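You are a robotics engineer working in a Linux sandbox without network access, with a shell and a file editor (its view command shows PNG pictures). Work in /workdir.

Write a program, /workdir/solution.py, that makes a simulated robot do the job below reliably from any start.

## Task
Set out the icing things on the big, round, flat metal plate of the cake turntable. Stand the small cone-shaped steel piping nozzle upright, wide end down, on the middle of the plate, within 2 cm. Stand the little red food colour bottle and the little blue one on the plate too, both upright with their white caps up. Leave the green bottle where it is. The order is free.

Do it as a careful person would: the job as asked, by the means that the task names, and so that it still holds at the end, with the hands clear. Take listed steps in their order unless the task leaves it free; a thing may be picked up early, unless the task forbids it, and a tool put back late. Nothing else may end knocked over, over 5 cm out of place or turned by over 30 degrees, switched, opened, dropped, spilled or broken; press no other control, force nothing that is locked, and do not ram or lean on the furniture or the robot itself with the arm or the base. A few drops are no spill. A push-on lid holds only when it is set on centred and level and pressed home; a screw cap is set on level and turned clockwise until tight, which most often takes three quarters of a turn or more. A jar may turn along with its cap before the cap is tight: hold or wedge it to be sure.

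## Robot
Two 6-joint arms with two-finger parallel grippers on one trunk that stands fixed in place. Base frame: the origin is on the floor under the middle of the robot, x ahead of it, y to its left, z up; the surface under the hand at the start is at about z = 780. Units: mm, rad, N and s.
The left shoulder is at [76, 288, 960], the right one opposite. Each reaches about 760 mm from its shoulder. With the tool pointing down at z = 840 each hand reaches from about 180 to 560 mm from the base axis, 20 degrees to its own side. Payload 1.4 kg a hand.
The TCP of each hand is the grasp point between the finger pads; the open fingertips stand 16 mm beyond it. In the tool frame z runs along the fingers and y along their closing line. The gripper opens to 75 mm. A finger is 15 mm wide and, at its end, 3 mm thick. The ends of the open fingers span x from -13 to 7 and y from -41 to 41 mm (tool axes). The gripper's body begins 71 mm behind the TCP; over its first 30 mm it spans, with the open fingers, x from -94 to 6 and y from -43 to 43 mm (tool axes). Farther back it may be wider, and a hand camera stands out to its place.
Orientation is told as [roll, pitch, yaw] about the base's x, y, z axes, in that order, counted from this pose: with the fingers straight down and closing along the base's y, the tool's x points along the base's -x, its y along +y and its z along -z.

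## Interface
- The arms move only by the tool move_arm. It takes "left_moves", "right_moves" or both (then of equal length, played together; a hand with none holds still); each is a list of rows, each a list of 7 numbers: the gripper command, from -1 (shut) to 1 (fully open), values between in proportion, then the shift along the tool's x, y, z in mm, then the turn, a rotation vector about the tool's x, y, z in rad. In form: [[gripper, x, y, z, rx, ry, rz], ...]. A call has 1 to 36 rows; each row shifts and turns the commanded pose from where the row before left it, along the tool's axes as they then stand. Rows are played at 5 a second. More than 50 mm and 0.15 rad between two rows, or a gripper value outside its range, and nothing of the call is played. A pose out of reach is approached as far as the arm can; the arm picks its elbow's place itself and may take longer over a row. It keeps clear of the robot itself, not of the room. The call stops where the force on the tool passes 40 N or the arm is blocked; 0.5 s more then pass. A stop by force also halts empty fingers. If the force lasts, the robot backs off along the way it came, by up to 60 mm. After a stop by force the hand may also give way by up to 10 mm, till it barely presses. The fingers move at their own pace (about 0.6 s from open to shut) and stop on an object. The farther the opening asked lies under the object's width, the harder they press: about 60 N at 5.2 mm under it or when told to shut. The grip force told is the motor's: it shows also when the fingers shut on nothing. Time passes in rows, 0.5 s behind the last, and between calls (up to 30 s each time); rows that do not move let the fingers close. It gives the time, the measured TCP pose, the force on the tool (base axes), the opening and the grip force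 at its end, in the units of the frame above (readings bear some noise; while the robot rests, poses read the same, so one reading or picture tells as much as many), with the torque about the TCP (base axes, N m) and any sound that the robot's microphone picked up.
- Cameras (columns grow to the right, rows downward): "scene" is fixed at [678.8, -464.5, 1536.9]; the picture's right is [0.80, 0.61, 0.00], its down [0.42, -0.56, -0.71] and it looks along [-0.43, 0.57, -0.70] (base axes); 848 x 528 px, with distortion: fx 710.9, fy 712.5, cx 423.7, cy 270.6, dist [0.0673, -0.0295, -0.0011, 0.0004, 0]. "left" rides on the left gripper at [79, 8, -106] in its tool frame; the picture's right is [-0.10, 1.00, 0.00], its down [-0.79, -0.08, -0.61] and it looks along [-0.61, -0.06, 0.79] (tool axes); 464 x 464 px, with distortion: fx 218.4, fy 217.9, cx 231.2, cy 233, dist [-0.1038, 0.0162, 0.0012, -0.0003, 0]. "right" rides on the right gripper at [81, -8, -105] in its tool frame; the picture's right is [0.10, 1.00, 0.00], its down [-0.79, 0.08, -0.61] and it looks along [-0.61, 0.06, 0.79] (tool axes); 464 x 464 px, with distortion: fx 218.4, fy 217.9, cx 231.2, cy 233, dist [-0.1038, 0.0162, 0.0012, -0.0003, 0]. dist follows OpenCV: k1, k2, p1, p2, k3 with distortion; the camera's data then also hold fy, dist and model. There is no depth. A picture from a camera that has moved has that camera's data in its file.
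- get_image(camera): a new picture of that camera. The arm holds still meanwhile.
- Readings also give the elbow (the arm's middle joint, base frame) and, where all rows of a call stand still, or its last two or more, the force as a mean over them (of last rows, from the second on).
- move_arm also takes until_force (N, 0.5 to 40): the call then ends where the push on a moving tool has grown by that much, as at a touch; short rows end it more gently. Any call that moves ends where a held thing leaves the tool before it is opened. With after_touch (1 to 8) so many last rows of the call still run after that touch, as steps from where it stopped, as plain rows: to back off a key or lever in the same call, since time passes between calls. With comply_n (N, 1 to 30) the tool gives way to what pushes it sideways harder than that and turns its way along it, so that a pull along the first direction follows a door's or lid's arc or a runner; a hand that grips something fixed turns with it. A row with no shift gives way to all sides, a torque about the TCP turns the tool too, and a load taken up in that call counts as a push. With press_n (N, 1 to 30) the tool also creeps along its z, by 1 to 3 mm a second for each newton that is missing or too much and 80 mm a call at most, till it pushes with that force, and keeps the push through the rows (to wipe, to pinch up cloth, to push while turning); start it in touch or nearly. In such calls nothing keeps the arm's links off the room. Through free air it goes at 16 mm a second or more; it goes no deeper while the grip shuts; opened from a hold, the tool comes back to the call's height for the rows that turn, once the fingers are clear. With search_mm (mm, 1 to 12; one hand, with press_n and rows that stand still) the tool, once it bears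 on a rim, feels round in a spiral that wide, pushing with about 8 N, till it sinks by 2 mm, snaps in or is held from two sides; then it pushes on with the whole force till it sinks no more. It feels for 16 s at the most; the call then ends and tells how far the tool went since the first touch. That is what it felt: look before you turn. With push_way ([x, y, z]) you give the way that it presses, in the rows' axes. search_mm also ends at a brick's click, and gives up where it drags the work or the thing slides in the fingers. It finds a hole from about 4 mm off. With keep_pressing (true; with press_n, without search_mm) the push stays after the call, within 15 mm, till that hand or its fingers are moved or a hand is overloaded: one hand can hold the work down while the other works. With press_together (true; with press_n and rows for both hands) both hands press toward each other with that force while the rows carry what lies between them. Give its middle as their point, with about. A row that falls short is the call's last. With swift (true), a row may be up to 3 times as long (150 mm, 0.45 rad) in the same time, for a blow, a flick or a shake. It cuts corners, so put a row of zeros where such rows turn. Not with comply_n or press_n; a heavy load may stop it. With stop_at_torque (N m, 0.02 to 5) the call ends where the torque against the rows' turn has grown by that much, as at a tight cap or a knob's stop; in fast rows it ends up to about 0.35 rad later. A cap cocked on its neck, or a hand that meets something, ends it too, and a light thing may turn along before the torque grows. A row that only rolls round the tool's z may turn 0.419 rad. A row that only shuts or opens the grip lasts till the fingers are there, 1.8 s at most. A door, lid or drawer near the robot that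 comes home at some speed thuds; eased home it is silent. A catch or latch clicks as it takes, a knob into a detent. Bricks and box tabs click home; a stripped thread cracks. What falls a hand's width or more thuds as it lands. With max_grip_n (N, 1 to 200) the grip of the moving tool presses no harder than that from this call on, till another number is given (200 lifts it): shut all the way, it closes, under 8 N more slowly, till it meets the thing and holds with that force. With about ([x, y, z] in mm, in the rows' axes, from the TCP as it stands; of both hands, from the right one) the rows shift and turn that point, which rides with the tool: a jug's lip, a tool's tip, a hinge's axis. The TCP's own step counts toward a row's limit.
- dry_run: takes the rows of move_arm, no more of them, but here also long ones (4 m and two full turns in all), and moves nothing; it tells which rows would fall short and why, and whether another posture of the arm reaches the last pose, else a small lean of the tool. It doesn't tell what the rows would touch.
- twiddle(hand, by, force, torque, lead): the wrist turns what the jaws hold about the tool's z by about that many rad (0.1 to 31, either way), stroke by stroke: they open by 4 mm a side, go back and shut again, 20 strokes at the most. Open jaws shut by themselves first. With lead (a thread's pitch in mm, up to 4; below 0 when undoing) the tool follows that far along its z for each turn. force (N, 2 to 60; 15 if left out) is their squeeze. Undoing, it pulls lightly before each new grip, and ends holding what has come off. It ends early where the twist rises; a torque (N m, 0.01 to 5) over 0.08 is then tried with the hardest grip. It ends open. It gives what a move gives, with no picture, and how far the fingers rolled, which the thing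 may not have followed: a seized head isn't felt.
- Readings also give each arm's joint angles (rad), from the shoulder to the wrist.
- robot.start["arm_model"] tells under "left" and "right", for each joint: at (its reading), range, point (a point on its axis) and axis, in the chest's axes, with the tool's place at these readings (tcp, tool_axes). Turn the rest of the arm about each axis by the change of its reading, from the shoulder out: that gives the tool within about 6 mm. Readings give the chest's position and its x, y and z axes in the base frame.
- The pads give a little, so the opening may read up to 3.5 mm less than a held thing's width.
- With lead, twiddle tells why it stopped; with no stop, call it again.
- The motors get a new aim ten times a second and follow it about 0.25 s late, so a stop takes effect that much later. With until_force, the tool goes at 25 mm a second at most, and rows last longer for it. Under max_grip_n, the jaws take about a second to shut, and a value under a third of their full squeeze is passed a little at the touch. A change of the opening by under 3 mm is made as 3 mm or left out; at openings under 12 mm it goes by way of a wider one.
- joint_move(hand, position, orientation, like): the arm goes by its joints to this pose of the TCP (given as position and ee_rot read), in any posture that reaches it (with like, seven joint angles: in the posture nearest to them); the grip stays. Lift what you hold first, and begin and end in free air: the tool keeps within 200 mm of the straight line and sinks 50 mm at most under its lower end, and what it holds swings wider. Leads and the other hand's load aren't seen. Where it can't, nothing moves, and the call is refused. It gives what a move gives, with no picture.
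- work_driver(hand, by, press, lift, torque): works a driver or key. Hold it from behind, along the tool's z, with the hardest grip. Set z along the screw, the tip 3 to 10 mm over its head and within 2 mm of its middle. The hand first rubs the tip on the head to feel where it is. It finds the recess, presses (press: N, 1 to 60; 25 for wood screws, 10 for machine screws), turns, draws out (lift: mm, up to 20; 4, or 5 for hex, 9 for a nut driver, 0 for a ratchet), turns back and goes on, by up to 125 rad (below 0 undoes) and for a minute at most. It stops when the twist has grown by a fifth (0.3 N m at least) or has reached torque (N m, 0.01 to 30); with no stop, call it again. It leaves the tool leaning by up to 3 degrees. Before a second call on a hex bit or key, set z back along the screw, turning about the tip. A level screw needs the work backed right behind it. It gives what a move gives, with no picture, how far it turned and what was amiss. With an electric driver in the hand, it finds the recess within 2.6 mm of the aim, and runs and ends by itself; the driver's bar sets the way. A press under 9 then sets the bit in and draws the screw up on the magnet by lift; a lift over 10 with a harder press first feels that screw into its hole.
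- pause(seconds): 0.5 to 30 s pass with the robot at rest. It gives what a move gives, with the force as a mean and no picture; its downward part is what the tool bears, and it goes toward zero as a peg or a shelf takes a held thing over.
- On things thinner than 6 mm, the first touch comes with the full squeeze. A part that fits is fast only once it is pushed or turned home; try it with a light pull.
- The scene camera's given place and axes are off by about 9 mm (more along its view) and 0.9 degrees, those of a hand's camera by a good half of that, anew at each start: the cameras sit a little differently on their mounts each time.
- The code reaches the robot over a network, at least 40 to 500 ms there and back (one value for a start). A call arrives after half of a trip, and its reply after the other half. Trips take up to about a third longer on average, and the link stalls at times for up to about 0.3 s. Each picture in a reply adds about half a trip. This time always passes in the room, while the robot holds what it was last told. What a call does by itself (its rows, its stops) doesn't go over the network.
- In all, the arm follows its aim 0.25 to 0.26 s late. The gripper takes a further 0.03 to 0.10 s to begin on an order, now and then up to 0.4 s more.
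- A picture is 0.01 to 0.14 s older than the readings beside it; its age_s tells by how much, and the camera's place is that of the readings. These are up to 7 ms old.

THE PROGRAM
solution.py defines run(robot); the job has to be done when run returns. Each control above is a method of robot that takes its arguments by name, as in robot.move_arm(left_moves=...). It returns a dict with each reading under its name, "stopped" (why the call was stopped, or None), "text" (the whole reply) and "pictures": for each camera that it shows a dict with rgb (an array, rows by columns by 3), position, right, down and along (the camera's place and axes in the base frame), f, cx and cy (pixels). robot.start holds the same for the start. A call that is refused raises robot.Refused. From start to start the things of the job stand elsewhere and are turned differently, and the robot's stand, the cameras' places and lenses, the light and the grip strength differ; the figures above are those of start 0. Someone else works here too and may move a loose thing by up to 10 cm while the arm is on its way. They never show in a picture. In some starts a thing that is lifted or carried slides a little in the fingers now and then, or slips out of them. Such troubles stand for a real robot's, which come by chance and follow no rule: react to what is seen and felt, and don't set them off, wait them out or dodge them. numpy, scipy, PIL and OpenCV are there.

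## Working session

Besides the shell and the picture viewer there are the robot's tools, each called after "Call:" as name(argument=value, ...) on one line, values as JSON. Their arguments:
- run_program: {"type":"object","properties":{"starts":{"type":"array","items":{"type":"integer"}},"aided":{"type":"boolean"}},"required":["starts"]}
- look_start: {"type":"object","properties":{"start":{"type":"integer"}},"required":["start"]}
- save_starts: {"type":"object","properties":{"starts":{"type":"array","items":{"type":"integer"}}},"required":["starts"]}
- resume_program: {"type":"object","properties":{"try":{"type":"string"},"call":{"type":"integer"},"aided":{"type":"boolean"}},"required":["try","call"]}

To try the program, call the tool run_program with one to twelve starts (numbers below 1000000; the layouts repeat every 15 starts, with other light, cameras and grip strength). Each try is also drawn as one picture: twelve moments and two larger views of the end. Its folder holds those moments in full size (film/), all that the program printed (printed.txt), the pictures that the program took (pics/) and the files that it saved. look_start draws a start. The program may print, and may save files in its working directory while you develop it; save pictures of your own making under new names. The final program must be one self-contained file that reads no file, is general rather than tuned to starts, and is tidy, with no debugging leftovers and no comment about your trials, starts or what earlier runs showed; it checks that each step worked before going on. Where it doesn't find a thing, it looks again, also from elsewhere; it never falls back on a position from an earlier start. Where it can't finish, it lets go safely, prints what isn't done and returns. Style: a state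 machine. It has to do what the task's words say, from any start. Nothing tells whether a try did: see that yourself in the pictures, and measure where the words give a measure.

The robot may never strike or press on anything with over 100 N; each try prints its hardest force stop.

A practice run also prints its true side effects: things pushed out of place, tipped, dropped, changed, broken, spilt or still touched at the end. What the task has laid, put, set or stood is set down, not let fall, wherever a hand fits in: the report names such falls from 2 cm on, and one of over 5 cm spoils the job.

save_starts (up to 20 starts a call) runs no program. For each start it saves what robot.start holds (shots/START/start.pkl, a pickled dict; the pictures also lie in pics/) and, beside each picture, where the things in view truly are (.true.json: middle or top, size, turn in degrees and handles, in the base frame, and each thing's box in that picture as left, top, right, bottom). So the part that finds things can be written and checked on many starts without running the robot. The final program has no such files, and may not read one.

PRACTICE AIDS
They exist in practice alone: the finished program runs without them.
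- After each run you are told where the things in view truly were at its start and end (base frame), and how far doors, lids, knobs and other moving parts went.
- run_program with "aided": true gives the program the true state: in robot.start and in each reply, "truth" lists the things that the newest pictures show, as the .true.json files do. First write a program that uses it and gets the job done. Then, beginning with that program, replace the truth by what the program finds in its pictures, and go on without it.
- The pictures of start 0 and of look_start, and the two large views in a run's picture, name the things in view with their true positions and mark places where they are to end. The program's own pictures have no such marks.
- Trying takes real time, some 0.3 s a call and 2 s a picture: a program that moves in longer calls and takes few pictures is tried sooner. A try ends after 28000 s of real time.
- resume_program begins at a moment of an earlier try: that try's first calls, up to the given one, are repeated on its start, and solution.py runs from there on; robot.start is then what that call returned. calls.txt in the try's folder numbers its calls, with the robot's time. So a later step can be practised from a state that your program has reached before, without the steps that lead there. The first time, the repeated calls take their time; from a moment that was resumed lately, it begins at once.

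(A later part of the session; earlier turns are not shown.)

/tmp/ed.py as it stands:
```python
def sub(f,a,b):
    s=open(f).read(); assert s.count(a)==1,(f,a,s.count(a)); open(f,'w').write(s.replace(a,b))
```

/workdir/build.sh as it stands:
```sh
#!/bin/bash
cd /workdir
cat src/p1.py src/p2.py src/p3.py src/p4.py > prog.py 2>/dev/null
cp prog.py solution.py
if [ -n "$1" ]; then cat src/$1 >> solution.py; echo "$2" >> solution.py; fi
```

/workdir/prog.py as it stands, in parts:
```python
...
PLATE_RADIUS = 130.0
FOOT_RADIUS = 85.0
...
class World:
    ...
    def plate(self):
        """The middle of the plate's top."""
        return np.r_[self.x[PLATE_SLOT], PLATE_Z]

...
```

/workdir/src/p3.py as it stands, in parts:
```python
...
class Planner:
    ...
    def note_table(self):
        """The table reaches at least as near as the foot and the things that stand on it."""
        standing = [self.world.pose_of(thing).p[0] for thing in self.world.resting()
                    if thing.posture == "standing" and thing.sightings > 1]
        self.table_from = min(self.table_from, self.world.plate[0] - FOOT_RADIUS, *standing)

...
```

```bash
cd /workdir && python3 - <<'E'
import sys; sys.path.insert(0,'/tmp')
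from ed import sub
sub('src/p3.py','''        """The table reaches at least as near as the foot and the things that stand on it."""''','''        """The table reaches past the plate's rim, and as near as any thing has stood on it."""''')
sub('src/p3.py','''self.world.plate[0] - FOOT_RADIUS, *standing)''','''self.world.plate[0] - PLATE_RADIUS - 20, *standing)''')
E
./build.sh; python3 t_pull.py 024_start61 56 nozzle; cat t_lieplan.py | head -40; grep -n "_pulls" -A3 src/p3.py | head
```

```text
[522.1 -13.2 874. ] [430.2 -57.7 787.3] 102.10961240222309 372.1292935699108
(None, None) 0.037926673889160156
11 [(np.float64(12.7), 'left', np.float64(75.0)), (np.float64(13.0), 'left', np.float64(75.0)), (np.float64(13.4), 'left', np.float64(75.0)), (np.float64(14.8), 'left', np.float64(75.0)), (np.float64(15.2), 'left', np.float64(75.0)), (np.float64(15.2), 'left', np.float64(75.0)), (np.float64(15.7), 'left', np.float64(75.0)), (np.float64(16.0), 'left', np.float64(56.0))] 1.6685974597930908
91 [(np.float64(9.0), array([-45. , -77.9]), np.float64(0.5)), (np.float64(9.6), array([ -53.6, -129.3]), np.float64(0.5)), (np.float64(11.5), array([ -53.6, -129.3]), np.float64(0.0)), (np.float64(12.4), array([ 134.4, -134.4]), np.float64(2.6)), (np.float64(12.4), array([  53.6, -129.3]), np.float64(3.1)), (np.float64(12.4), array([  53.6, -129.3]), np.float64(-3.1)), (np.float64(13.0), array([-45. , -77.9]), np.float64(-3.1)), (np.float64(13.0), array([-45. , -77.9]), np.float64(3.1))] 3.914619207382202
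Counter({(False, False, True): 316, (False, False, False): 36, (np.True_, False, True): 5, (np.True_, True, True): 3}) [True, True, True, True, True, True]
(Grip(hand='left', held=<prog.Pose object at 0x7f150e1ad0d0>, width=0, opening=np.float64(75.0), spin=0.0), Pull(shift=array([-45. , -77.9,   0. ]), turn=np.float64(0.0))) 10.126190662384033
from t_plan import *
import t_plan
rng=np.random.default_rng(int(sys.argv[1])); n=0; good=0
while n<int(sys.argv[2]):
    s=int(rng.integers(15)); w=make(LAY[s]); k=int(rng.integers(3)); order=[w.nozzle,w.red,w.blue]; th=order[k]
    Planner(w)
    for t,o in list(zip(order,[(0,0,0),(-34,59,0),(-34,-59,0)])):
        if t is not th: 
            if order.index(t)<k: w.put(t,Pose(w.plate+o),PLATE_Z); t.sightings=3
    p0=w.pose_of(th).p; mode=rng.integers(3); ang=rng.uniform(0,2*np.pi)
    if mode==0: spot=p0+rng.uniform(20,70)*heading(rng.uniform(0,7)); fl=TABLE_Z
    elif mode==1: spot=w.plate+rng.uniform(0,115)*heading(rng.uniform(0,7)); fl=PLATE_Z
    else: spot=w.plate+rng.uniform(105,220)*heading(rng.uniform(1.2,5.1)); fl=TABLE_Z
    if spot[0]<min(p0[0],w.plate[0]-130)-20: continue
    th.posture,th.floor='lying',fl; w.x[th.slot]=(*(spot-th.shape.height/2*heading(ang))[:2],ang)
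    if Room(w,'left',without=th).clearances(*w.balls_of(th))[2:].min()<0: continue
    n+=1; t0=time.time()
    t=Task.__new__(Task); t.world=w; t.planner=pl=Planner(w); t.wanted=[th]; t.moves=0; t.checked=True; out=[]
    pl.table_from=p0[0]
    rel=spot-w.plate
    while len(out)<6 and t.choose() is State.APPROACH:
        out.append(desc(w,pl,th,t.grip,t.way)[4:]); t.checked=True
        if isinstance(t.way,Pull):
            P=t.way.poses(w.pose_of(th),w.middle_of(th))[-1]; w.x[th.slot]=(*P.p[:2],azimuth(P.R[:,2]))
        else: w.put(th,Pose(w.plate+t.way.offset),PLATE_Z+t.way.offset[2]); th.sightings=3
    ok=t.in_place(th); good+=ok
    print(s,th.name[:3],'ok' if ok else 'FAIL',f'{time.time()-t0:.0f}s z{fl:.0f} r{length(rel[:2]):.0f}@{np.degrees(azimuth(rel)):.0f} a{np.degrees(ang):.0f}:',' | '.join(o.replace('  ',' ') for o in out),flush=True)
print(good,n)
350:                   in itertools.product(self._straddles(thing)[:24], self._pulls(thing))]
351-        for _, grip, pull in sorted(options, key=lambda option: option[0]):
352-            room, start = Room(self.world, grip.hand, without=thing), self.taking_pose(thing, grip)
353-            load = start.inverse()(centres)
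--
381:    def _pulls(self, thing):
382-        """Pulls into the open, with the cost of standing the thing up after each, best first."""
383-        rooms = {hand: Room(self.world, hand, without=thing) for hand in SIDES}
384-        settings = [(self.best_place(thing, grip)[0], grip) for _, grip, _, _ in self._holds(thing)]
```

```bash
cd /workdir && ./build.sh && awk 'length>100' prog.py && wc -l solution.py && cmp prog.py solution.py && cat build.sh && ls
```

```text
1934 solution.py
#!/bin/bash
cd /workdir
cat src/p1.py src/p2.py src/p3.py src/p4.py > prog.py 2>/dev/null
cp prog.py solution.py
if [ -n "$1" ]; then cat src/$1 >> solution.py; echo "$2" >> solution.py; fi
base.py
build.sh
calib.pkl
calib0.py
calib1.py
col0.py
crops.py
dev.py
fing0.py
fing1.py
lg.sh
over.py
pics
prog.py
replay.py
resid.py
runs
sheet.py
shots
show.py
smoke.py
solution.py
src
src_v1
src_v2
start0
t_aims.py
t_body.py
t_col.py
t_col2.py
t_col3.py
t_col4.py
t_col5.py
t_col6.py
t_creep.py
t_dry.py
t_held.py
t_hole.py
t_hole2.py
t_init.py
t_lie.py
t_lie2.py
t_lieplan.py
t_moves.py
t_opts.py
t_opts2.py
t_plan.py
t_plan2.py
t_plan3.py
t_pull.py
t_rel.py
t_scene.py
t_sink.py
t_sync.py
t_vis0.py
v
vis0.py
```

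```bash
cd /workdir && cat src/p4.py
```

```text
# ---------------------------------------------------------------- moving

GRIP_FORCE, PULL_FORCE = 20, 7


def lag_range(hand, q):
    """The least and the most by which friction holds each joint back behind its aim."""
    reach = length((tool_pose(hand, q).p - arm_base(hand))[:2])
    least = np.array([4, 0.026 * reach, 8, 7, 6, 6]) * 1e-3
    return least, 2.5 * least


class Blocked(Exception):
    """An arm didn't get where it was sent."""


class Arms:
    """Moves the arms to true poses, making up for the joints' errors and their lag."""

    def __init__(self, robot, world):
        self.robot, self.world, self.reading = robot, world, robot.start
        self.aims = {hand: read_joints(robot.start, hand) for hand in SIDES}
        self.openings = dict.fromkeys(SIDES, FULL_GAP)
        self.last_moved = "left"

    def joints(self, hand):
        return self.world.joints(hand, self.reading)

    def tool(self, hand):
        return tool_pose(hand, self.joints(hand))

    def gap(self, hand):
        return self.reading[hand + "_finger_gap"]

    def look(self, camera):
        """Take a picture, and tell which things it showed."""
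        picture = self.robot.get_image(camera=camera)["pictures"][camera]
        return self.world.update(View(camera, picture, self.reading))

    def _play(self, hand, aims, **options):
        """Aim the arm at these joint angles, one a row. Tells why it stopped, if it did."""
        fingers = 2 * self.openings[hand] / FULL_GAP - 1
        for first in range(0, len(aims), 36):
            part = aims[first:first + 36]
            poses = [tool_pose(hand, q) for q in [self.aims[hand], *part]]
            rows = [[fingers, *map(float, (b.p - a.p) @ a.R), *map(float, a.turn_to(b))]
                    for a, b in zip(poses, poses[1:])]
            self.reading = self.robot.move_arm(**{hand + "_moves": rows}, **options)
            self.last_moved = hand
            stopped = self.reading["stopped"] or next(
                (key for key in self.reading if "out of reach" in key), None)
            if stopped:
                self.aims[hand] = read_joints(self.reading, hand)
                return stopped
            self.aims[hand] = part[-1]
        return None

    def _run(self, hand, path):
        """Run through true joint angles, each aimed as far ahead as friction holds it back."""
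        aims, last = [self.aims[hand]], read_joints(self.reading, hand)
        lead = aims[0] - last
        for q in path - self.world.joint_errors(hand):
            way = np.sign(q - last) * (np.abs(q - last) > 0.002)
            lead = np.where(way, way * np.clip(way * lead, *lag_range(hand, q)), lead)
            last = np.where(way, q, last)
            aims += between(hand, aims[-1], q + lead, 45, 0.14)
        return self._play(hand, aims[1:])

    def set_fingers(self, hand, opening, force=GRIP_FORCE):
        self.openings[hand] = opening
        self._play(hand, [self.aims[hand]] * 2, max_grip_n=force)

    def relax(self, hand):
        """Aim the arm at where it is, so that it presses on nothing."""
        self._play(hand, between(hand, self.aims[hand], read_joints(self.reading, hand), 45, 0.14))

    def follow(self, hand, vias):
        """Go through these joint angles, in free air."""
        path = [self.joints(hand)]
        for q in vias:
            path += between(hand, path[-1], q, 30, 0.11)
        stopped = self._run(hand, np.array(path))
        if stopped or length(self.tool(hand).p - tool_pose(hand, path[-1]).p) > 25:
            raise Blocked(stopped or "the arm fell short")
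        # Rows are relative, so the aim is only reckoned; it can't be far from a free arm.
        q = read_joints(self.reading, hand)
        _, most = lag_range(hand, q)
        self.aims[hand] = np.clip(self.aims[hand], q - 1.2 * most, q + 1.2 * most)

    def slide(self, hand, pose, step=8):
        """Go straight to a pose. Tells why the arm stopped, if it did."""
        path = [joint_angles(hand, p) for p in self.tool(hand).steps_to(pose, step, 0.06)]
        if any(q is None for q in path):
            raise Blocked("out of reach")
        return self._run(hand, np.array(path))

    def miss(self, hand, pose):
        """How far the tool is from a pose; height counts half."""
        tool = self.tool(hand)
        return max(length((tool.p - pose.p) * (1, 1, 0.5)), 50 * length(tool.turn_to(pose)))

    def settle(self, hand, pose, tolerance):
        """Go straight to a pose, and correct until the tool is there."""
        for _ in range(6):
            if self.miss(hand, pose) < tolerance:
                return
            stopped = self.slide(hand, pose)
            if stopped:
                raise Blocked(stopped)
        if self.miss(hand, pose) > tolerance + 5:
            raise Blocked("the arm fell short")

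    def touch_down(self, hand, pose):
        """Sink to a pose at which the tool is due to touch, and on till it sinks no more."""
        stopped = self.slide(hand, pose.shifted(-2 * UP), step=3)
        for _ in range(0 if stopped else 8):
            before = self.tool(hand).p[2]
            depth = 5 + max(0, pose.p[2] - before)
            if self.slide(hand, pose.shifted(-depth * UP), 3) or self.tool(hand).p[2] > before - 1:
                break
        self.relax(hand)


# ---------------------------------------------------------------- the job

MOST_STEPS = 300
MOST_MOVES = 12         # of one thing; after half of them, the other things go first
MOST_SETBACKS = 8       # within one move
MOST_SEARCHES = 14      # looks in a row for things that aren't found


class State(Enum):
    SURVEY = auto()     # look until it is known where the things are
    CHOOSE = auto()     # pick the next thing, and plan its move
    APPROACH = auto()   # bring the hand over it
    DESCEND = auto()    # bring the open hand before it
    ALIGN = auto()      # get it between the fingers, by sight
    GRASP = auto()
    CARRY = auto()
    SET_DOWN = auto()
    RELEASE = auto()
    PULL = auto()       # draw a lying thing to where it can be stood up
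    CHECK = auto()      # look over the finished work
    RECOVER = auto()    # after a slip, a miss or a stop
    LET_GO = auto()     # lay down what can't be brought to any place
    FINISH = auto()
    DONE = auto()


class Task:
    """Each state is a method of the same name that returns the next state."""

    def __init__(self, robot):
        self.robot, self.world = robot, World(robot.start)
        self.arms, self.planner = Arms(robot, self.world), Planner(self.world)
        self.wanted = [self.world.nozzle, self.world.red, self.world.blue]
        self.thing = self.grip = self.way = None    # the move in hand; way is a Place or a Pull
        self.felt_gap = 0
        self.moves, self.setbacks = dict.fromkeys(self.wanted, 0), 0
        self.viewpoints = []                        # tool poses looked from since the last move
        self.checked = False

    def run(self):
        for camera in ("scene", *SIDES):
            self.world.update(View(camera, self.robot.start["pictures"][camera], self.robot.start))
        state, steps = State.SURVEY, 0
        while state is not State.DONE:
            steps += 1
            if steps > MOST_STEPS or self.setbacks > MOST_SETBACKS:
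                state = State.LET_GO if self.holder() else State.FINISH
            try:
                state = getattr(self, state.name.lower())()
            except (Blocked, self.robot.Refused) as trouble:
                print(f"{state.name}: {trouble}")
                state = State.RECOVER

    # ---- helpers

    def in_place(self, thing):
        if thing.posture != "standing" or thing.floor != PLATE_Z or thing.dropped:
            return False
        off_centre = length(self.world.pose_of(thing).p - self.world.plate)
        if thing is self.world.nozzle:
            return off_centre < 12
        return off_centre < 106 and (off_centre > 55 or self.in_place(self.world.nozzle))

    def holder(self):
        """The hand that is thought to hold the thing, if any."""
        return self.thing and self.thing.hand

    def load(self, hand):
        return self.world.balls_of(self.thing) if hand == self.holder() else None

    def still_held(self):
        """Feel whether the thing is there, and whether it has slid."""
        gap = self.arms.gap(self.grip.hand)
        if gap < 4:
            return False
        if gap < self.felt_gap - 1.5:
            print(f"the {self.thing.name} has slid in the fingers")
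            self.world.feel(self.thing, gap)
            self.felt_gap = gap
        return True

    def taking_pose(self):
        return self.planner.taking_pose(self.thing, self.grip)

    def before_thing(self):
        return joint_angles(self.grip.hand, self.taking_pose().backed_off(STAND_OFF))

    def setting_pose(self):
        return self.planner.setting_pose(self.way, self.world.pose_of(self.thing))

    def route(self, hand, goal):
        gap = max(self.arms.gap(hand), self.arms.openings[hand])
        room = Room(self.world, hand)
        route = goal is not None and room.route(self.arms.joints(hand), goal, gap, self.load(hand))
        if not route:
            raise Blocked("no clear way")
        return route

    def travel(self, hand, goal):
        across, down = self.route(hand, goal)
        self.arms.follow(hand, across + down)

    def park(self, hand):
        if length(self.arms.joints(hand) - parked(hand)) > 0.2:
            self.travel(hand, parked(hand))

    def inspect(self, target, thing):
        """Look at a point from a new place near by, and tell which things showed."""
        def dislike(option):
            cost, hand, q = option
            pose = tool_pose(hand, q)
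            return (cost + 1.5 * (hand != self.arms.last_moved)
                    + 5 * sum(pose.distance(earlier) < 60 for earlier in self.viewpoints))

        for _, hand, q in sorted(self.planner.viewpoints(target, thing), key=dislike)[:6]:
            self.park(OTHER_HAND[hand])
            if Room(self.world, hand).route(self.arms.joints(hand), q, FULL_GAP):
                self.viewpoints.append(tool_pose(hand, q))
                self.travel(hand, q)
                return self.arms.look(hand)
        self.viewpoints.append(Pose(target))
        return self.arms.look("scene")

    def glance(self, *cameras):
        """Look at the thing till a camera has it in view. Tells whether one had."""
        return any(self.thing in self.arms.look(camera) or not self.thing.sightings
                   for camera in cameras)

    def look_round_rim(self, hand):
        """Move the hand out from over the plate, and look at the thing from there."""
        room, q, gap = Room(self.world, hand), self.arms.joints(hand), self.arms.gap(hand)
        out = heading(azimuth(self.world.middle_of(self.thing) - self.world.plate))
        for distance, lift in itertools.product((100, 70, 40), (0, 40)):
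            aside = room.moved(q, distance * out + lift * UP)
            if aside is not None and room.is_open(aside, gap) and room.route(q, aside, gap):
                self.travel(hand, aside)
                self.arms.look(hand)
                return

    def start_afresh(self, planned):
        """Shun the pose that was planned, and look until the thing is seen to stay put."""
        self.world.shunned.append(planned)
        for _ in range(4):
            if self.thing not in self.arms.look(self.grip.hand) or self.thing.sightings > 1:
                break
        return State.SURVEY

    def plan_holds(self, planned, limit):
        """Whether the thing is still about where it was, with room for the hand."""
        if not self.thing.sightings or planned.distance(self.taking_pose()) > limit:
            return False
        room = Room(self.world, self.grip.hand)
        return room.cost(self.taking_pose(), self.grip.opening, least=0) < math.inf

    def check_place(self, camera):
        """Look whether there is still room for the held thing, and for the hand to leave it."""
        self.arms.look(camera)
        room = Room(self.world, self.grip.hand)
        stood = self.thing.shape.balls_at(Pose(self.world.plate + self.way.offset))
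        if (room.clearances(*stood)[3:].min() < 12
                or room.cost(self.setting_pose(), self.grip.opening, least=0) == math.inf):
            raise Blocked(f"no room to stand the {self.thing.name} where it was to go")

    def withdraw(self, hand):
        """Open the fingers and draw them back the way they came in."""
        self.arms.set_fingers(hand, self.grip.opening)
        self.arms.settle(hand, self.arms.tool(hand).backed_off(STAND_OFF), 4)

    # ---- states

    def survey(self):
        world = self.world
        if not world.plate_known:
            for hand in SIDES:
                self.park(hand)
            for camera in ("scene", *SIDES):
                self.arms.look(camera)
            return State.SURVEY if world.plate_known else State.FINISH
        doubtful = [thing for thing in self.wanted if thing.sightings < 2]
        if not doubtful or len(self.viewpoints) >= MOST_SEARCHES:
            return State.CHOOSE
        thing = max(doubtful, key=lambda thing: thing.posture is not None)
        if thing.posture:
            sightings = thing.sightings
            if thing not in self.inspect(world.middle_of(thing), thing):
                thing.sightings = sightings
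                world.doubt(thing)
        else:
            thing.may_lie |= len(self.viewpoints) > MOST_SEARCHES / 2
            self.inspect(world.likeliest_spot(thing), thing)
        return State.SURVEY

    def choose(self):
        self.planner.note_table()
        for thing in sorted(self.wanted, key=lambda thing: self.moves[thing] >= MOST_MOVES / 2):
            if not thing.sightings or self.in_place(thing) or self.moves[thing] >= MOST_MOVES:
                continue
            grip, way = self.planner.best_move(thing)
            if not grip and thing.posture == "lying":
                grip, way = self.planner.best_pull(thing)
            if grip:
                self.thing, self.grip, self.way = thing, grip, way
                self.moves[thing] += 1
                self.setbacks, self.checked = 0, False
                return State.APPROACH
        return State.FINISH if self.checked else State.CHECK

    def approach(self):
        hand, planned = self.grip.hand, self.taking_pose()
        self.park(OTHER_HAND[hand])
        across, _ = self.route(hand, self.before_thing())
        self.arms.follow(hand, across)
        self.viewpoints = []
        if not self.glance(hand):
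            self.look_round_rim(hand)
        return State.DESCEND if self.plan_holds(planned, 15) else self.start_afresh(planned)

    def descend(self):
        hand, planned = self.grip.hand, self.taking_pose()
        self.arms.openings[hand] = self.grip.opening
        self.travel(hand, self.before_thing())
        self.arms.settle(hand, planned.backed_off(STAND_OFF), 3)
        self.glance(hand, "scene", OTHER_HAND[hand])
        return State.ALIGN if self.plan_holds(planned, 10) else self.start_afresh(planned)

    def align(self):
        hand, lying = self.grip.hand, self.thing.posture == "lying"
        hover = 6 * lying * UP      # fingertips that rub on the plate would turn it
        self.arms.settle(hand, self.taking_pose().shifted(hover).backed_off(20), 3)
        self.thing.may_lie = True
        for _ in range(4):
            planned = self.taking_pose()
            self.arms.settle(hand, planned.shifted(hover), 1.8)
            self.arms.relax(hand)
            self.arms.look(hand)
            if not self.plan_holds(planned, 10):
                self.arms.settle(hand, planned.backed_off(STAND_OFF), 4)
                return self.start_afresh(planned)
            if self.arms.miss(hand, self.taking_pose().shifted(hover)) < 3:
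                break
        if lying:
            self.arms.touch_down(hand, self.taking_pose().shifted(-OVER_FLOOR * UP))
        return State.PULL if isinstance(self.way, Pull) else State.GRASP

    def grasp(self):
        hand, thing = self.grip.hand, self.thing
        force = thing.shape.lying_force if thing.posture == "lying" else GRIP_FORCE
        self.arms.set_fingers(hand, 0, force)
        if not 0.5 * self.grip.width < self.arms.gap(hand) < self.grip.width + 5:
            raise Blocked(f"missed the {thing.name}")
        self.felt_gap = max(self.arms.gap(hand), self.grip.width - 2)
        lift = self.planner.first_lift(thing)
        self.world.hold(thing, hand, self.arms.tool(hand))
        self.arms.settle(hand, self.arms.tool(hand).shifted(lift * UP), min(3, lift / 3))
        return State.CARRY if self.still_held() else State.RECOVER

    def carry(self):
        self.check_place("scene")
        hand, over = self.grip.hand, self.setting_pose().shifted(OVER_PLACE * UP)
        across, down = self.route(hand, joint_angles(hand, over))
        self.arms.follow(hand, across + down[:-2])
        if not self.still_held():
            return State.RECOVER
        self.arms.settle(hand, self.setting_pose().shifted(OVER_PLACE * UP), 4)
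        return State.SET_DOWN if self.still_held() else State.RECOVER

    def set_down(self):
        hand = self.grip.hand
        self.check_place(hand)
        self.arms.settle(hand, self.setting_pose().shifted(10 * UP), 3)
        if not self.still_held():
            return State.RECOVER
        self.arms.touch_down(hand, self.setting_pose())
        return State.RELEASE if self.still_held() else State.RECOVER

    def release(self):
        hand, thing = self.grip.hand, self.thing
        pose = self.arms.tool(hand) @ self.world.pose_of(thing)
        self.world.put(thing, pose, PLATE_Z + self.way.offset[2])
        self.withdraw(hand)
        self.arms.look(hand)
        return State.SURVEY

    def pull(self):
        hand, thing, planned = self.grip.hand, self.thing, self.taking_pose()
        middle = self.world.middle_of(thing)
        poses = self.way.poses(planned.shifted(OVER_FLOOR * UP), middle)
        path = [joint_angles(hand, pose) for pose in poses]
        if any(q is None for q in path):
            raise Blocked("out of reach")
        self.world.lose(thing, middle + self.way.shift / 2)
        self.arms.set_fingers(hand, 0, PULL_FORCE)
        self.arms.follow(hand, path)
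        self.arms.touch_down(hand, poses[-1].shifted(-2 * OVER_FLOOR * UP))
        self.withdraw(hand)
        return self.start_afresh(planned)

    def check(self):
        """Have each thing seen once more, with the hand well away from it."""
        for thing in self.wanted:
            thing.sightings = min(thing.sightings, 1)
        self.checked, self.viewpoints = True, []
        self.inspect(self.world.plate + 20 * UP, self.world.nozzle)
        return State.SURVEY

    def recover(self):
        hand, thing = self.arms.last_moved, self.thing
        self.setbacks += 1
        self.arms.relax(hand)
        if self.holder() and self.still_held():
            self.world.shunned += [self.arms.tool(hand), self.setting_pose()]
            grip = replace(self.grip, held=self.world.pose_of(thing))
            _, self.way = self.planner.best_place(thing, grip)
            return State.CARRY if self.way and self.setbacks < 4 else State.LET_GO
        if self.holder():
            print(f"the {thing.name} has slipped out of the fingers")
            thing.dropped = True
            self.world.lose(thing, self.arms.tool(hand).p)
            self.arms.set_fingers(hand, self.grip.opening)
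        else:
            self.world.shunned.append(self.arms.tool(hand))
            if self.grip and hand == self.grip.hand:
                self.give_way(hand)
        self.arms.look(hand)
        self.arms.look("scene")
        return State.SURVEY

    def give_way(self, hand):
        """Shun the grip that failed, draw the hand back, and take nothing for granted."""
        if self.thing.posture:
            self.world.shunned.append(self.taking_pose())
            self.thing.sightings, self.thing.may_lie = 0, True
        if self.setbacks < 3:
            self.withdraw(hand)

    def let_go(self):
        hand, thing = self.grip.hand, self.thing
        room, q = Room(self.world, hand), self.arms.joints(hand)
        while (lower := room.moved(q, -3 * UP)) is not None:
            if room.arm_clearances(lower, self.felt_gap, self.load(hand)).min() < -2:
                break
            q = lower
        with suppress(Blocked, self.robot.Refused):
            self.arms.follow(hand, [q])
        thing.dropped = True
        self.world.lose(thing, self.arms.tool(hand).p)
        self.withdraw(hand)
        return State.SURVEY

    def finish(self):
        for hand in SIDES:
            with suppress(Blocked, self.robot.Refused):
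                self.park(hand)
        for thing in self.wanted:
            if not self.in_place(thing):
                print(f"not done: the {thing.name} hasn't been stood in its place")
        return State.DONE


def run(robot):
    Task(robot).run()
```

Call:
run_program(starts=[100,101,102,103,104,105,106,107])

```text
start 100: the program ran to its end; ended at 136 s after 75 calls; force stops 0; side effects: none; picture: runs/025_start100/film.png
truly, at the start (base frame, mm): piping nozzle middle [423.0, 9.0, 801.0], turned -144.0 degrees; cake turntable plate top top [570.0, 25.0, 874.0], turned 90.0 degrees; food colour bottle middle [376.0, -97.0, 817.0], turned -160.0 degrees; food colour bottle middle [594.0, -257.0, 817.0], turned -37.0 degrees; cake turntable plate middle [570.0, 25.0, 868.0], turned to -0.0 degrees (shut 0.0, open 360.0); oil dish middle [470.0, -460.0, 798.0], turned 90.0 degrees; dumpling wrapper press middle [595.0, 500.0, 808.0], turned -90.0 degrees; cake turntable middle [570.0, 25.0, 820.0], turned -90.0 degrees
truly, at the end (base frame, mm): piping nozzle middle [569.0, 29.0, 895.0], turned -109.0 degrees; cake turntable plate top top [570.0, 25.0, 874.0], turned 96.0 degrees; food colour bottle middle [507.0, 18.0, 911.0], turned -133.0 degrees; food colour bottle middle [573.0, -40.0, 911.0], turned 6.0 degrees; oil dish middle [470.0, -460.0, 798.0], turned 90.0 degrees; dumpling wrapper press middle [595.0, 500.0, 808.0], turned -90.0 degrees; table drawer seven middle [553.0, -367.0, 671.0], slid to 0.0 (shut 0.0, open 270.0)
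truly, parts that move: cake turntable plate turns from 0 (shut) to 360 (open) degrees: -0 at the start, -0 to 5.9 on the way, 5.9 at the end; table drawer eight slides from 0 (shut) to 270 (open) mm: 0 at the start, 0 to 0 on the way, 0 at the end; table drawer nine slides from 0 (shut) to 270 (open) mm: 0 at the start, 0 to 0 on the way, 0 at the end; table drawer seven slides from 0 (shut) to 270 (open) mm: 0 at the start, 0 to 0 on the way, 0 at the end

start 101: the program ran to its end; ended at 132 s after 73 calls; force stops 0; side effects: none; picture: runs/025_start101/film.png
truly, at the start (base frame, mm): piping nozzle middle [362.0, 39.0, 801.0], turned 23.0 degrees; cake turntable plate top top [570.0, 90.0, 874.0], turned 90.0 degrees; food colour bottle middle [416.0, -92.0, 817.0], turned -165.0 degrees; food colour bottle middle [757.0, -106.0, 817.0], turned -169.0 degrees; cake turntable plate middle [570.0, 90.0, 868.0], turned to -0.0 degrees (shut 0.0, open 360.0); cake turntable middle [570.0, 90.0, 820.0], turned -90.0 degrees; oil dish middle [470.0, -410.0, 798.0], turned 90.0 degrees
truly, at the end (base frame, mm): piping nozzle middle [573.0, 90.0, 895.0], turned 71.0 degrees; cake turntable plate top top [570.0, 90.0, 874.0], turned 96.0 degrees; food colour bottle middle [507.0, 81.0, 911.0], turned -136.0 degrees; food colour bottle middle [573.0, 26.0, 911.0], turned -133.0 degrees; oil dish middle [470.0, -410.0, 798.0], turned 90.0 degrees; dumpling wrapper press middle [595.0, 550.0, 808.0], turned -90.0 degrees; cake turntable plate middle [570.0, 90.0, 868.0], turned to 5.7 degrees (shut 0.0, open 360.0); table drawer seven middle [553.0, -317.0, 671.0], slid to 0.0 (shut 0.0, open 270.0)
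truly, parts that move: cake turntable plate turns from 0 (shut) to 360 (open) degrees: -0 at the start, -0.5 to 5.7 on the way, 5.7 at the end; table drawer seven slides from 0 (shut) to 270 (open) mm: 0 at the start, 0 to 0 on the way, 0 at the end; table drawer eight slides from 0 (shut) to 270 (open) mm: 0 at the start, 0 to 0 on the way, 0 at the end; table drawer nine slides from 0 (shut) to 270 (open) mm: 0 at the start, 0 to 0 on the way, 0 at the end; butane stove cartridge lever slides from 0 (shut) to 52 (open) mm: 0 at the start, 0 to 0 on the way, 0 at the end

start 102: the program ran to its end; ended at 126 s after 72 calls; force stops 0; side effects: none; picture: runs/025_start102/film.png
truly, at the start (base frame, mm): piping nozzle middle [333.0, 158.0, 801.0], turned 36.0 degrees; cake turntable plate top top [483.0, 150.0, 874.0], turned 90.0 degrees; food colour bottle middle [387.0, -31.0, 817.0], turned -146.0 degrees; food colour bottle middle [464.0, -58.0, 817.0], turned -63.0 degrees; oil dish middle [420.0, -410.0, 798.0], turned 90.0 degrees; cake turntable plate middle [483.0, 150.0, 868.0], turned to -0.0 degrees (shut 0.0, open 360.0); small baking tin middle [640.0, -410.0, 787.0], turned 90.0 degrees; cake turntable middle [483.0, 150.0, 820.0], turned -90.0 degrees; food colour bottle middle [663.0, -90.0, 817.0], turned 90.0 degrees; pastry brush middle [800.0, -250.0, 785.0], turned 90.0 degrees
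truly, at the end (base frame, mm): piping nozzle middle [484.0, 152.0, 895.0], turned 65.0 degrees; cake turntable plate top top [483.0, 150.0, 874.0], turned 95.0 degrees; food colour bottle middle [417.0, 146.0, 911.0], turned -128.0 degrees; food colour bottle middle [492.0, 88.0, 911.0], turned -51.0 degrees; oil dish middle [420.0, -410.0, 798.0], turned 90.0 degrees; cake turntable plate middle [483.0, 150.0, 868.0], turned to 4.7 degrees (shut 0.0, open 360.0); dumpling wrapper press middle [545.0, 550.0, 808.0], turned -90.0 degrees; cake turntable middle [483.0, 150.0, 820.0], turned -90.0 degrees; small baking tin middle [640.0, -410.0, 787.0], turned 90.0 degrees; dumpling wrapper press lever middle [691.0, 550.0, 948.0], turned to 100.0 degrees (shut 0.0, open 100.0)
truly, parts that move: cake turntable plate turns from 0 (shut) to 360 (open) degrees: -0 at the start, -0 to 4.7 on the way, 4.7 at the end; dumpling wrapper press lever turns from 0 (shut) to 100 (open) degrees: 100 at the start, 100 to 100 on the way, 100 at the end

start 103: the program ran to its end; ended at 143 s after 83 calls; force stops 0; side effects: none; picture: runs/025_start103/film.png
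truly, at the start (base frame, mm): piping nozzle middle [343.0, 215.0, 801.0], turned 75.0 degrees; cake turntable plate top top [520.0, 189.0, 874.0], turned 90.0 degrees; food colour bottle middle [373.0, 7.0, 817.0], turned -151.0 degrees; food colour bottle middle [676.0, -103.0, 817.0], turned -59.0 degrees; oil dish middle [420.0, -410.0, 798.0], turned 90.0 degrees; small baking tin middle [640.0, -410.0, 787.0], turned 90.0 degrees; cake turntable plate middle [520.0, 189.0, 868.0], turned to -0.0 degrees (shut 0.0, open 360.0); cake turntable middle [520.0, 189.0, 820.0], turned -90.0 degrees; food colour bottle middle [700.0, -51.0, 817.0], turned 90.0 degrees; pastry brush middle [800.0, -250.0, 785.0], turned 90.0 degrees
truly, at the end (base frame, mm): piping nozzle middle [526.0, 188.0, 895.0], turned 106.0 degrees; cake turntable plate top top [520.0, 189.0, 874.0], turned 93.0 degrees; food colour bottle middle [465.0, 154.0, 911.0], turned -108.0 degrees; food colour bottle middle [520.0, 125.0, 911.0], turned -35.0 degrees; oil dish middle [420.0, -410.0, 798.0], turned 90.0 degrees; cake turntable plate middle [520.0, 189.0, 868.0], turned to 2.9 degrees (shut 0.0, open 360.0); dumpling wrapper press middle [545.0, 550.0, 808.0], turned -90.0 degrees; cake turntable middle [520.0, 189.0, 820.0], turned -90.0 degrees; small baking tin middle [640.0, -410.0, 787.0], turned 90.0 degrees; dumpling wrapper press lever middle [691.0, 550.0, 948.0], turned to 100.0 degrees (shut 0.0, open 100.0)
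truly, parts that move: cake turntable plate turns from 0 (shut) to 360 (open) degrees: -0 at the start, -2.8 to 2.9 on the way, 2.9 at the end; table drawer eight slides from 0 (shut) to 270 (open) mm: 0 at the start, 0 to 0 on the way, 0 at the end; table drawer seven slides from 0 (shut) to 270 (open) mm: 0 at the start, 0 to 0 on the way, 0 at the end; table drawer nine slides from 0 (shut) to 270 (open) mm: 0 at the start, 0 to 0 on the way, 0 at the end; dumpling wrapper press lever turns from 0 (shut) to 100 (open) degrees: 100 at the start, 100 to 100 on the way, 100 at the end; butane stove cartridge lever slides from 0 (shut) to 52 (open) mm: 0 at the start, 0 to 0 on the way, 0 at the end

start 104: the program ran to its end; ended at 181 s after 86 calls; force stops 0; side effects: none; picture: runs/025_start104/film.png
truly, at the start (base frame, mm): piping nozzle middle [303.0, 110.0, 801.0], turned 61.0 degrees; cake turntable plate top top [438.0, 100.0, 874.0], turned 90.0 degrees; food colour bottle middle [287.0, 4.0, 817.0], turned 89.0 degrees; food colour bottle middle [537.0, -91.0, 817.0], turned 146.0 degrees; oil dish middle [370.0, -460.0, 798.0], turned 90.0 degrees; cake turntable plate middle [438.0, 100.0, 868.0], turned to -0.0 degrees (shut 0.0, open 360.0); small baking tin middle [590.0, -460.0, 787.0], turned 90.0 degrees; food colour bottle middle [618.0, -140.0, 817.0], turned 90.0 degrees; cake turntable middle [438.0, 100.0, 820.0], turned -90.0 degrees; pastry brush middle [750.0, -300.0, 785.0], turned 90.0 degrees; table drawer eight middle [453.0, 40.0, 671.0], slid to 0.0 (shut 0.0, open 270.0); chocolate sauce bottle middle [738.0, -50.0, 859.0], turned 90.0 degrees; lid middle [738.0, -50.0, 950.0], turned 90.0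 degrees
truly, at the end (base frame, mm): piping nozzle middle [437.0, 101.0, 895.0], turned 53.0 degrees; cake turntable plate top top [438.0, 100.0, 874.0], turned 97.0 degrees; food colour bottle middle [370.0, 98.0, 911.0], turned -147.0 degrees; food colour bottle middle [441.0, 36.0, 911.0], turned 176.0 degrees; oil dish middle [370.0, -460.0, 798.0], turned 90.0 degrees; dumpling wrapper press middle [495.0, 500.0, 808.0], turned -90.0 degrees; cake turntable plate middle [438.0, 100.0, 868.0], turned to 6.6 degrees (shut 0.0, open 360.0); dumpling wrapper press lever middle [641.0, 500.0, 948.0], turned to 100.0 degrees (shut 0.0, open 100.0); table drawer nine middle [453.0, 447.0, 671.0], slid to 0.0 (shut 0.0, open 270.0); small baking tin middle [590.0, -460.0, 787.0], turned 90.0 degrees; cake turntable middle [438.0, 100.0, 820.0], turned -90.0 degrees
truly, parts that move: cake turntable plate turns from 0 (shut) to 360 (open) degrees: -0 at the start, -0 to 6.6 on the way, 6.6 at the end; table drawer eight slides from 0 (shut) to 270 (open) mm: 0 at the start, 0 to 0 on the way, 0 at the end; table drawer nine slides from 0 (shut) to 270 (open) mm: 0 at the start, 0 to 0 on the way, 0 at the end; dumpling wrapper press lever turns from 0 (shut) to 100 (open) degrees: 100 at the start, 100 to 100 on the way, 100 at the end
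RELEASE: out of reach
RECOVER: out of reach
RECOVER: out of reach

start 105: the program ran to its end; ended at 134 s after 77 calls; force stops 0; side effects: none; picture: runs/025_start105/film.png
truly, at the start (base frame, mm): piping nozzle middle [332.0, 170.0, 801.0], turned -122.0 degrees; cake turntable plate top top [488.0, 100.0, 874.0], turned 90.0 degrees; food colour bottle middle [334.0, -56.0, 817.0], turned 160.0 degrees; food colour bottle middle [571.0, -23.0, 817.0], turned 172.0 degrees; oil dish middle [420.0, -460.0, 798.0], turned 90.0 degrees; cake turntable plate middle [488.0, 100.0, 868.0], turned to -0.0 degrees (shut 0.0, open 360.0); small baking tin middle [640.0, -460.0, 787.0], turned 90.0 degrees; cake turntable middle [488.0, 100.0, 820.0], turned -90.0 degrees
truly, at the end (base frame, mm): piping nozzle middle [493.0, 97.0, 895.0], turned -89.0 degrees; cake turntable plate top top [488.0, 100.0, 874.0], turned 92.0 degrees; food colour bottle middle [421.0, 100.0, 911.0], turned 179.0 degrees; food colour bottle middle [452.0, 44.0, 911.0], turned -171.0 degrees; oil dish middle [420.0, -460.0, 798.0], turned 90.0 degrees; dumpling wrapper press middle [545.0, 500.0, 808.0], turned -90.0 degrees; cake turntable plate middle [488.0, 100.0, 868.0], turned to 1.5 degrees (shut 0.0, open 360.0); cake turntable middle [488.0, 100.0, 820.0], turned -90.0 degrees; dumpling wrapper press lever middle [691.0, 500.0, 948.0], turned to 100.0 degrees (shut 0.0, open 100.0); small baking tin middle [640.0, -460.0, 787.0], turned 90.0 degrees
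truly, parts that move: cake turntable plate turns from 0 (shut) to 360 (open) degrees: -0 at the start, -0 to 1.6 on the way, 1.5 at the end; table drawer eight slides from 0 (shut) to 270 (open) mm: 0 at the start, 0 to 0 on the way, 0 at the end; table drawer seven slides from 0 (shut) to 270 (open) mm: 0 at the start, 0 to 0 on the way, 0 at the end; dumpling wrapper press lever turns from 0 (shut) to 100 (open) degrees: 100 at the start, 100 to 100 on the way, 100 at the end

start 106: the program ran to its end; ended at 180 s after 105 calls; force stops 0; side effects: none; picture: runs/025_start106/film.png
truly, at the start (base frame, mm): piping nozzle middle [410.0, 34.0, 801.0], turned -93.0 degrees; cake turntable plate top top [520.0, -4.0, 874.0], turned 90.0 degrees; food colour bottle middle [428.0, -283.0, 817.0], turned -106.0 degrees; food colour bottle middle [640.0, -187.0, 817.0], turned -83.0 degrees; cake turntable plate middle [520.0, -4.0, 868.0], turned to -0.0 degrees (shut 0.0, open 360.0); dumpling wrapper press middle [545.0, 450.0, 808.0], turned -90.0 degrees; cake turntable middle [520.0, -4.0, 820.0], turned -90.0 degrees; dumpling wrapper press lever middle [691.0, 450.0, 948.0], turned to 100.0 degrees (shut 0.0, open 100.0)
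truly, at the end (base frame, mm): piping nozzle middle [525.0, -4.0, 895.0], turned -88.0 degrees; cake turntable plate top top [520.0, -4.0, 874.0], turned 89.0 degrees; food colour bottle middle [466.0, -42.0, 911.0], turned -65.0 degrees; food colour bottle middle [558.0, -58.0, 911.0], turned -47.0 degrees; oil dish middle [420.0, -510.0, 798.0], turned 90.0 degrees; dumpling wrapper press middle [545.0, 450.0, 808.0], turned -90.0 degrees; small baking tin middle [640.0, -510.0, 787.0], turned 90.0 degrees; dumpling wrapper press lever middle [691.0, 450.0, 948.0], turned to 100.0 degrees (shut 0.0, open 100.0)
truly, parts that move: cake turntable plate turns from 0 (shut) to 360 (open) degrees: -0 at the start, -5.6 to -0 on the way, -0.9 at the end; dumpling wrapper press lever turns from 0 (shut) to 100 (open) degrees: 100 at the start, 100 to 100 on the way, 100 at the end
GRASP: missed the piping nozzle

start 107: the program ran to its end; ended at 152 s after 78 calls; force stops 0; side effects: none; picture: runs/025_start107/film.png
truly, at the start (base frame, mm): piping nozzle middle [292.0, 110.0, 801.0], turned -44.0 degrees; cake turntable plate top top [470.0, 53.0, 874.0], turned 90.0 degrees; food colour bottle middle [356.0, -90.0, 817.0], turned 143.0 degrees; food colour bottle middle [420.0, -188.0, 817.0], turned -165.0 degrees; oil dish middle [370.0, -460.0, 798.0], turned 90.0 degrees; dumpling wrapper press middle [495.0, 500.0, 808.0], turned -90.0 degrees; cake turntable plate middle [470.0, 53.0, 868.0], turned to -0.0 degrees (shut 0.0, open 360.0); small baking tin middle [590.0, -460.0, 787.0], turned 90.0 degrees; cake turntable middle [470.0, 53.0, 820.0], turned -90.0 degrees; food colour bottle middle [650.0, -187.0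, 817.0], turned 90.0 degrees; dumpling wrapper press lever middle [641.0, 500.0, 948.0], turned to 100.0 degrees (shut 0.0, open 100.0); pastry brush middle [750.0, -300.0, 785.0], turned 90.0 degrees; chocolate sauce bottle middle [770.0, -97.0, 859.0], turned 90.0 degrees; lid middle [770.0, -97.0, 950.0], turned 90.0 degrees
truly, at the end (base frame, mm): piping nozzle middle [469.0, 50.0, 895.0], turned -22.0 degrees; cake turntable plate top top [470.0, 53.0, 874.0], turned 85.0 degrees; food colour bottle middle [415.0, 26.0, 911.0], turned 125.0 degrees; food colour bottle middle [536.0, 12.0, 911.0], turned -155.0 degrees; oil dish middle [370.0, -460.0, 798.0], turned 90.0 degrees; dumpling wrapper press middle [495.0, 500.0, 808.0], turned -90.0 degrees; dumpling wrapper press lever middle [641.0, 500.0, 948.0], turned to 100.0 degrees (shut 0.0, open 100.0); small baking tin middle [590.0, -460.0, 787.0], turned 90.0 degrees; cake turntable plate middle [470.0, 53.0, 868.0], turned to -4.9 degrees (shut 0.0, open 360.0); cake turntable middle [470.0, 53.0, 820.0], turned -90.0 degrees
truly, parts that move: cake turntable plate turns from 0 (shut) to 360 (open) degrees: -0 at the start, -5.2 to -0 on the way, -4.9 at the end; dumpling wrapper press lever turns from 0 (shut) to 100 (open) degrees: 100 at the start, 100 to 100 on the way, 100 at the end
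```

View /workdir/runs/025_start104/film.png

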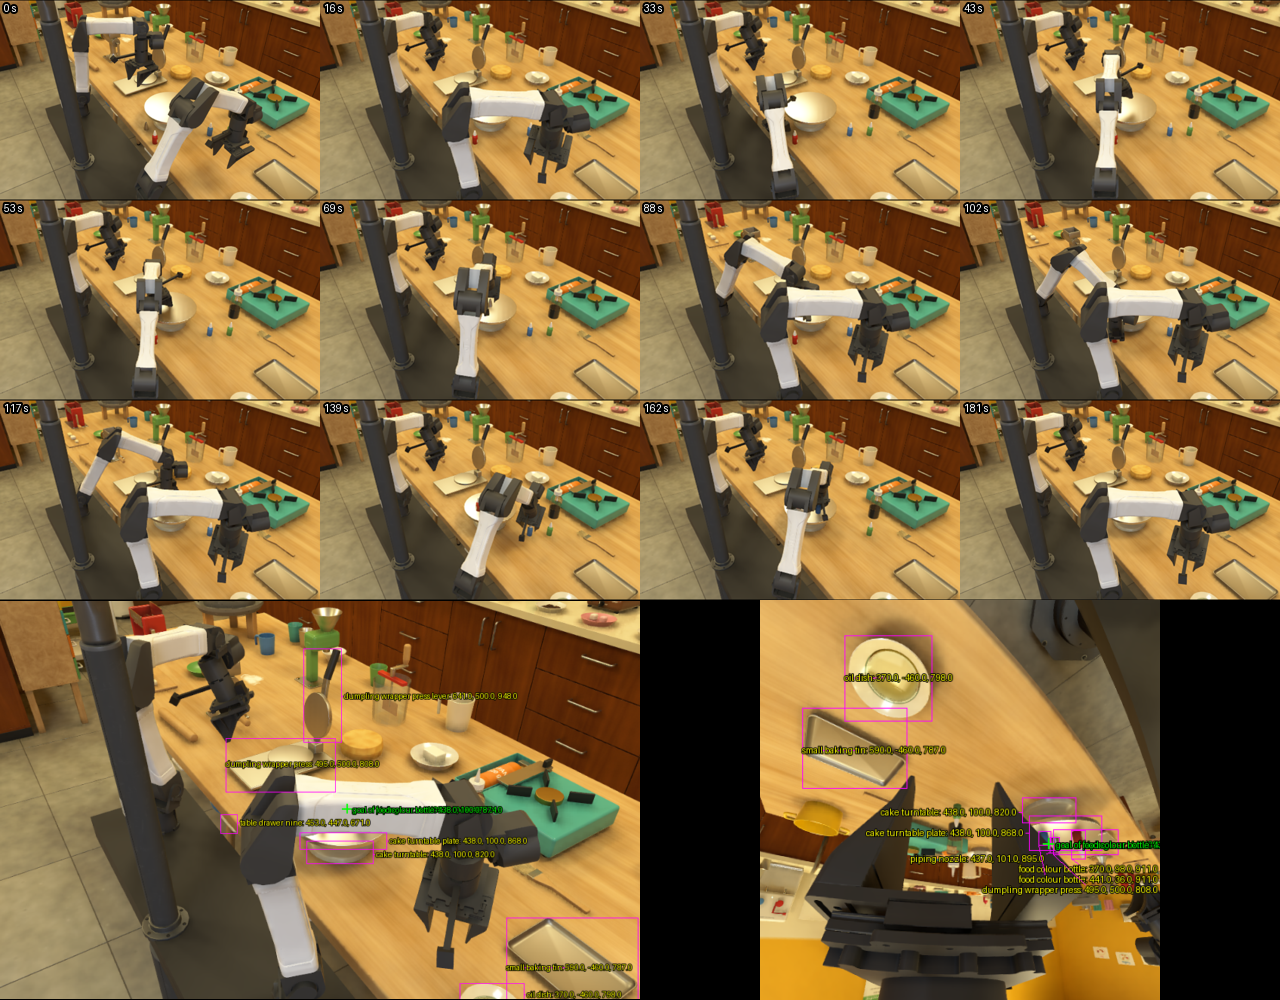

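```bash
cd /workdir && cat runs/025_start104/calls.txt | cut -c1-220 | head -100; ls runs/025_start104 runs/025_start104/pics
```

```text
1 4.8 s move_arm
2 8.2 s move_arm
3 8.6 s get_image
4 15.9 s move_arm
5 22.9 s move_arm
6 23.3 s get_image
7 26.0 s move_arm
8 26.3 s get_image
9 27.6 s get_image
10 29.6 s move_arm
11 31.2 s move_arm
12 32.2 s move_arm
13 32.6 s get_image
14 35.8 s move_arm
15 37.0 s move_arm
16 37.4 s get_image
17 42.7 s move_arm
18 44.4 s move_arm
19 45.6 s move_arm
20 46.0 s get_image
21 47.7 s move_arm
22 48.8 s move_arm
23 50.6 s move_arm
24 51.9 s move_arm
25 53.0 s move_arm
26 54.4 s move_arm
27 55.5 s move_arm
28 56.8 s move_arm
29 57.9 s move_arm
30 59.1 s move_arm
31 60.3 s move_arm
32 60.7 s get_image
33 61.3 s get_image
34 69.2 s move_arm
35 69.6 s get_image
36 82.4 s move_arm
37 87.5 s move_arm
38 87.9 s get_image
39 91.0 s move_arm
40 91.5 s get_image
41 94.0 s move_arm
42 95.5 s move_arm
43 96.6 s move_arm
44 97.0 s get_image
45 100.5 s move_arm
46 101.8 s move_arm
47 102.2 s get_image
48 110.3 s move_arm
49 111.6 s move_arm
50 112.0 s get_image
51 114.2 s move_arm
52 115.8 s move_arm
53 117.3 s move_arm
54 118.5 s move_arm
55 120.0 s move_arm
56 122.1 s move_arm
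57 122.5 s get_image
58 131.1 s move_arm
59 136.1 s move_arm
60 136.5 s get_image
61 139.4 s move_arm
62 139.8 s get_image
63 142.1 s move_arm
64 143.6 s move_arm
65 144.6 s move_arm
66 145.0 s get_image
67 148.6 s move_arm
68 149.8 s move_arm
69 151.0 s move_arm
70 152.1 s move_arm
71 152.5 s get_image
72 157.6 s move_arm
73 159.3 s move_arm
74 159.7 s get_image
75 161.7 s move_arm
76 162.9 s move_arm
77 164.6 s move_arm
78 165.9 s move_arm
79 167.2 s move_arm
80 168.3 s move_arm
81 169.8 s move_arm
82 171.9 s move_arm
83 172.3 s get_image
84 174.7 s move_arm
85 175.1 s get_image
86 180.8 s move_arm
runs/025_start104:
calls.txt
film
film.png
pics
printed.txt
solution.py

runs/025_start104/pics:
000_left.json
000_left.png
000_right.json
000_right.png
000_scene.json
000_scene.png
004_left.json
004_left.png
009_right.json
009_right.png
011_right.json
011_right.png
012_scene.json
012_scene.png
016_right.json
016_right.png
020_scene.json
020_scene.png
025_right.json
025_right.png
040_right.json
040_right.png
041_scene.json
041_scene.png
044_right.json
044_right.png
049_left.json
049_left.png
051_left.json
051_left.png
056_left.json
056_left.png
060_scene.json
060_scene.png
064_left.json
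064_left.png
072_left.json
072_left.png
076_right.json
076_right.png
079_right.json
079_right.png
083_right.json
083_right.png
089_scene.json
089_scene.png
092_right.json
092_right.png
103_right.json
103_right.png
105_right.json
105_right.png
```

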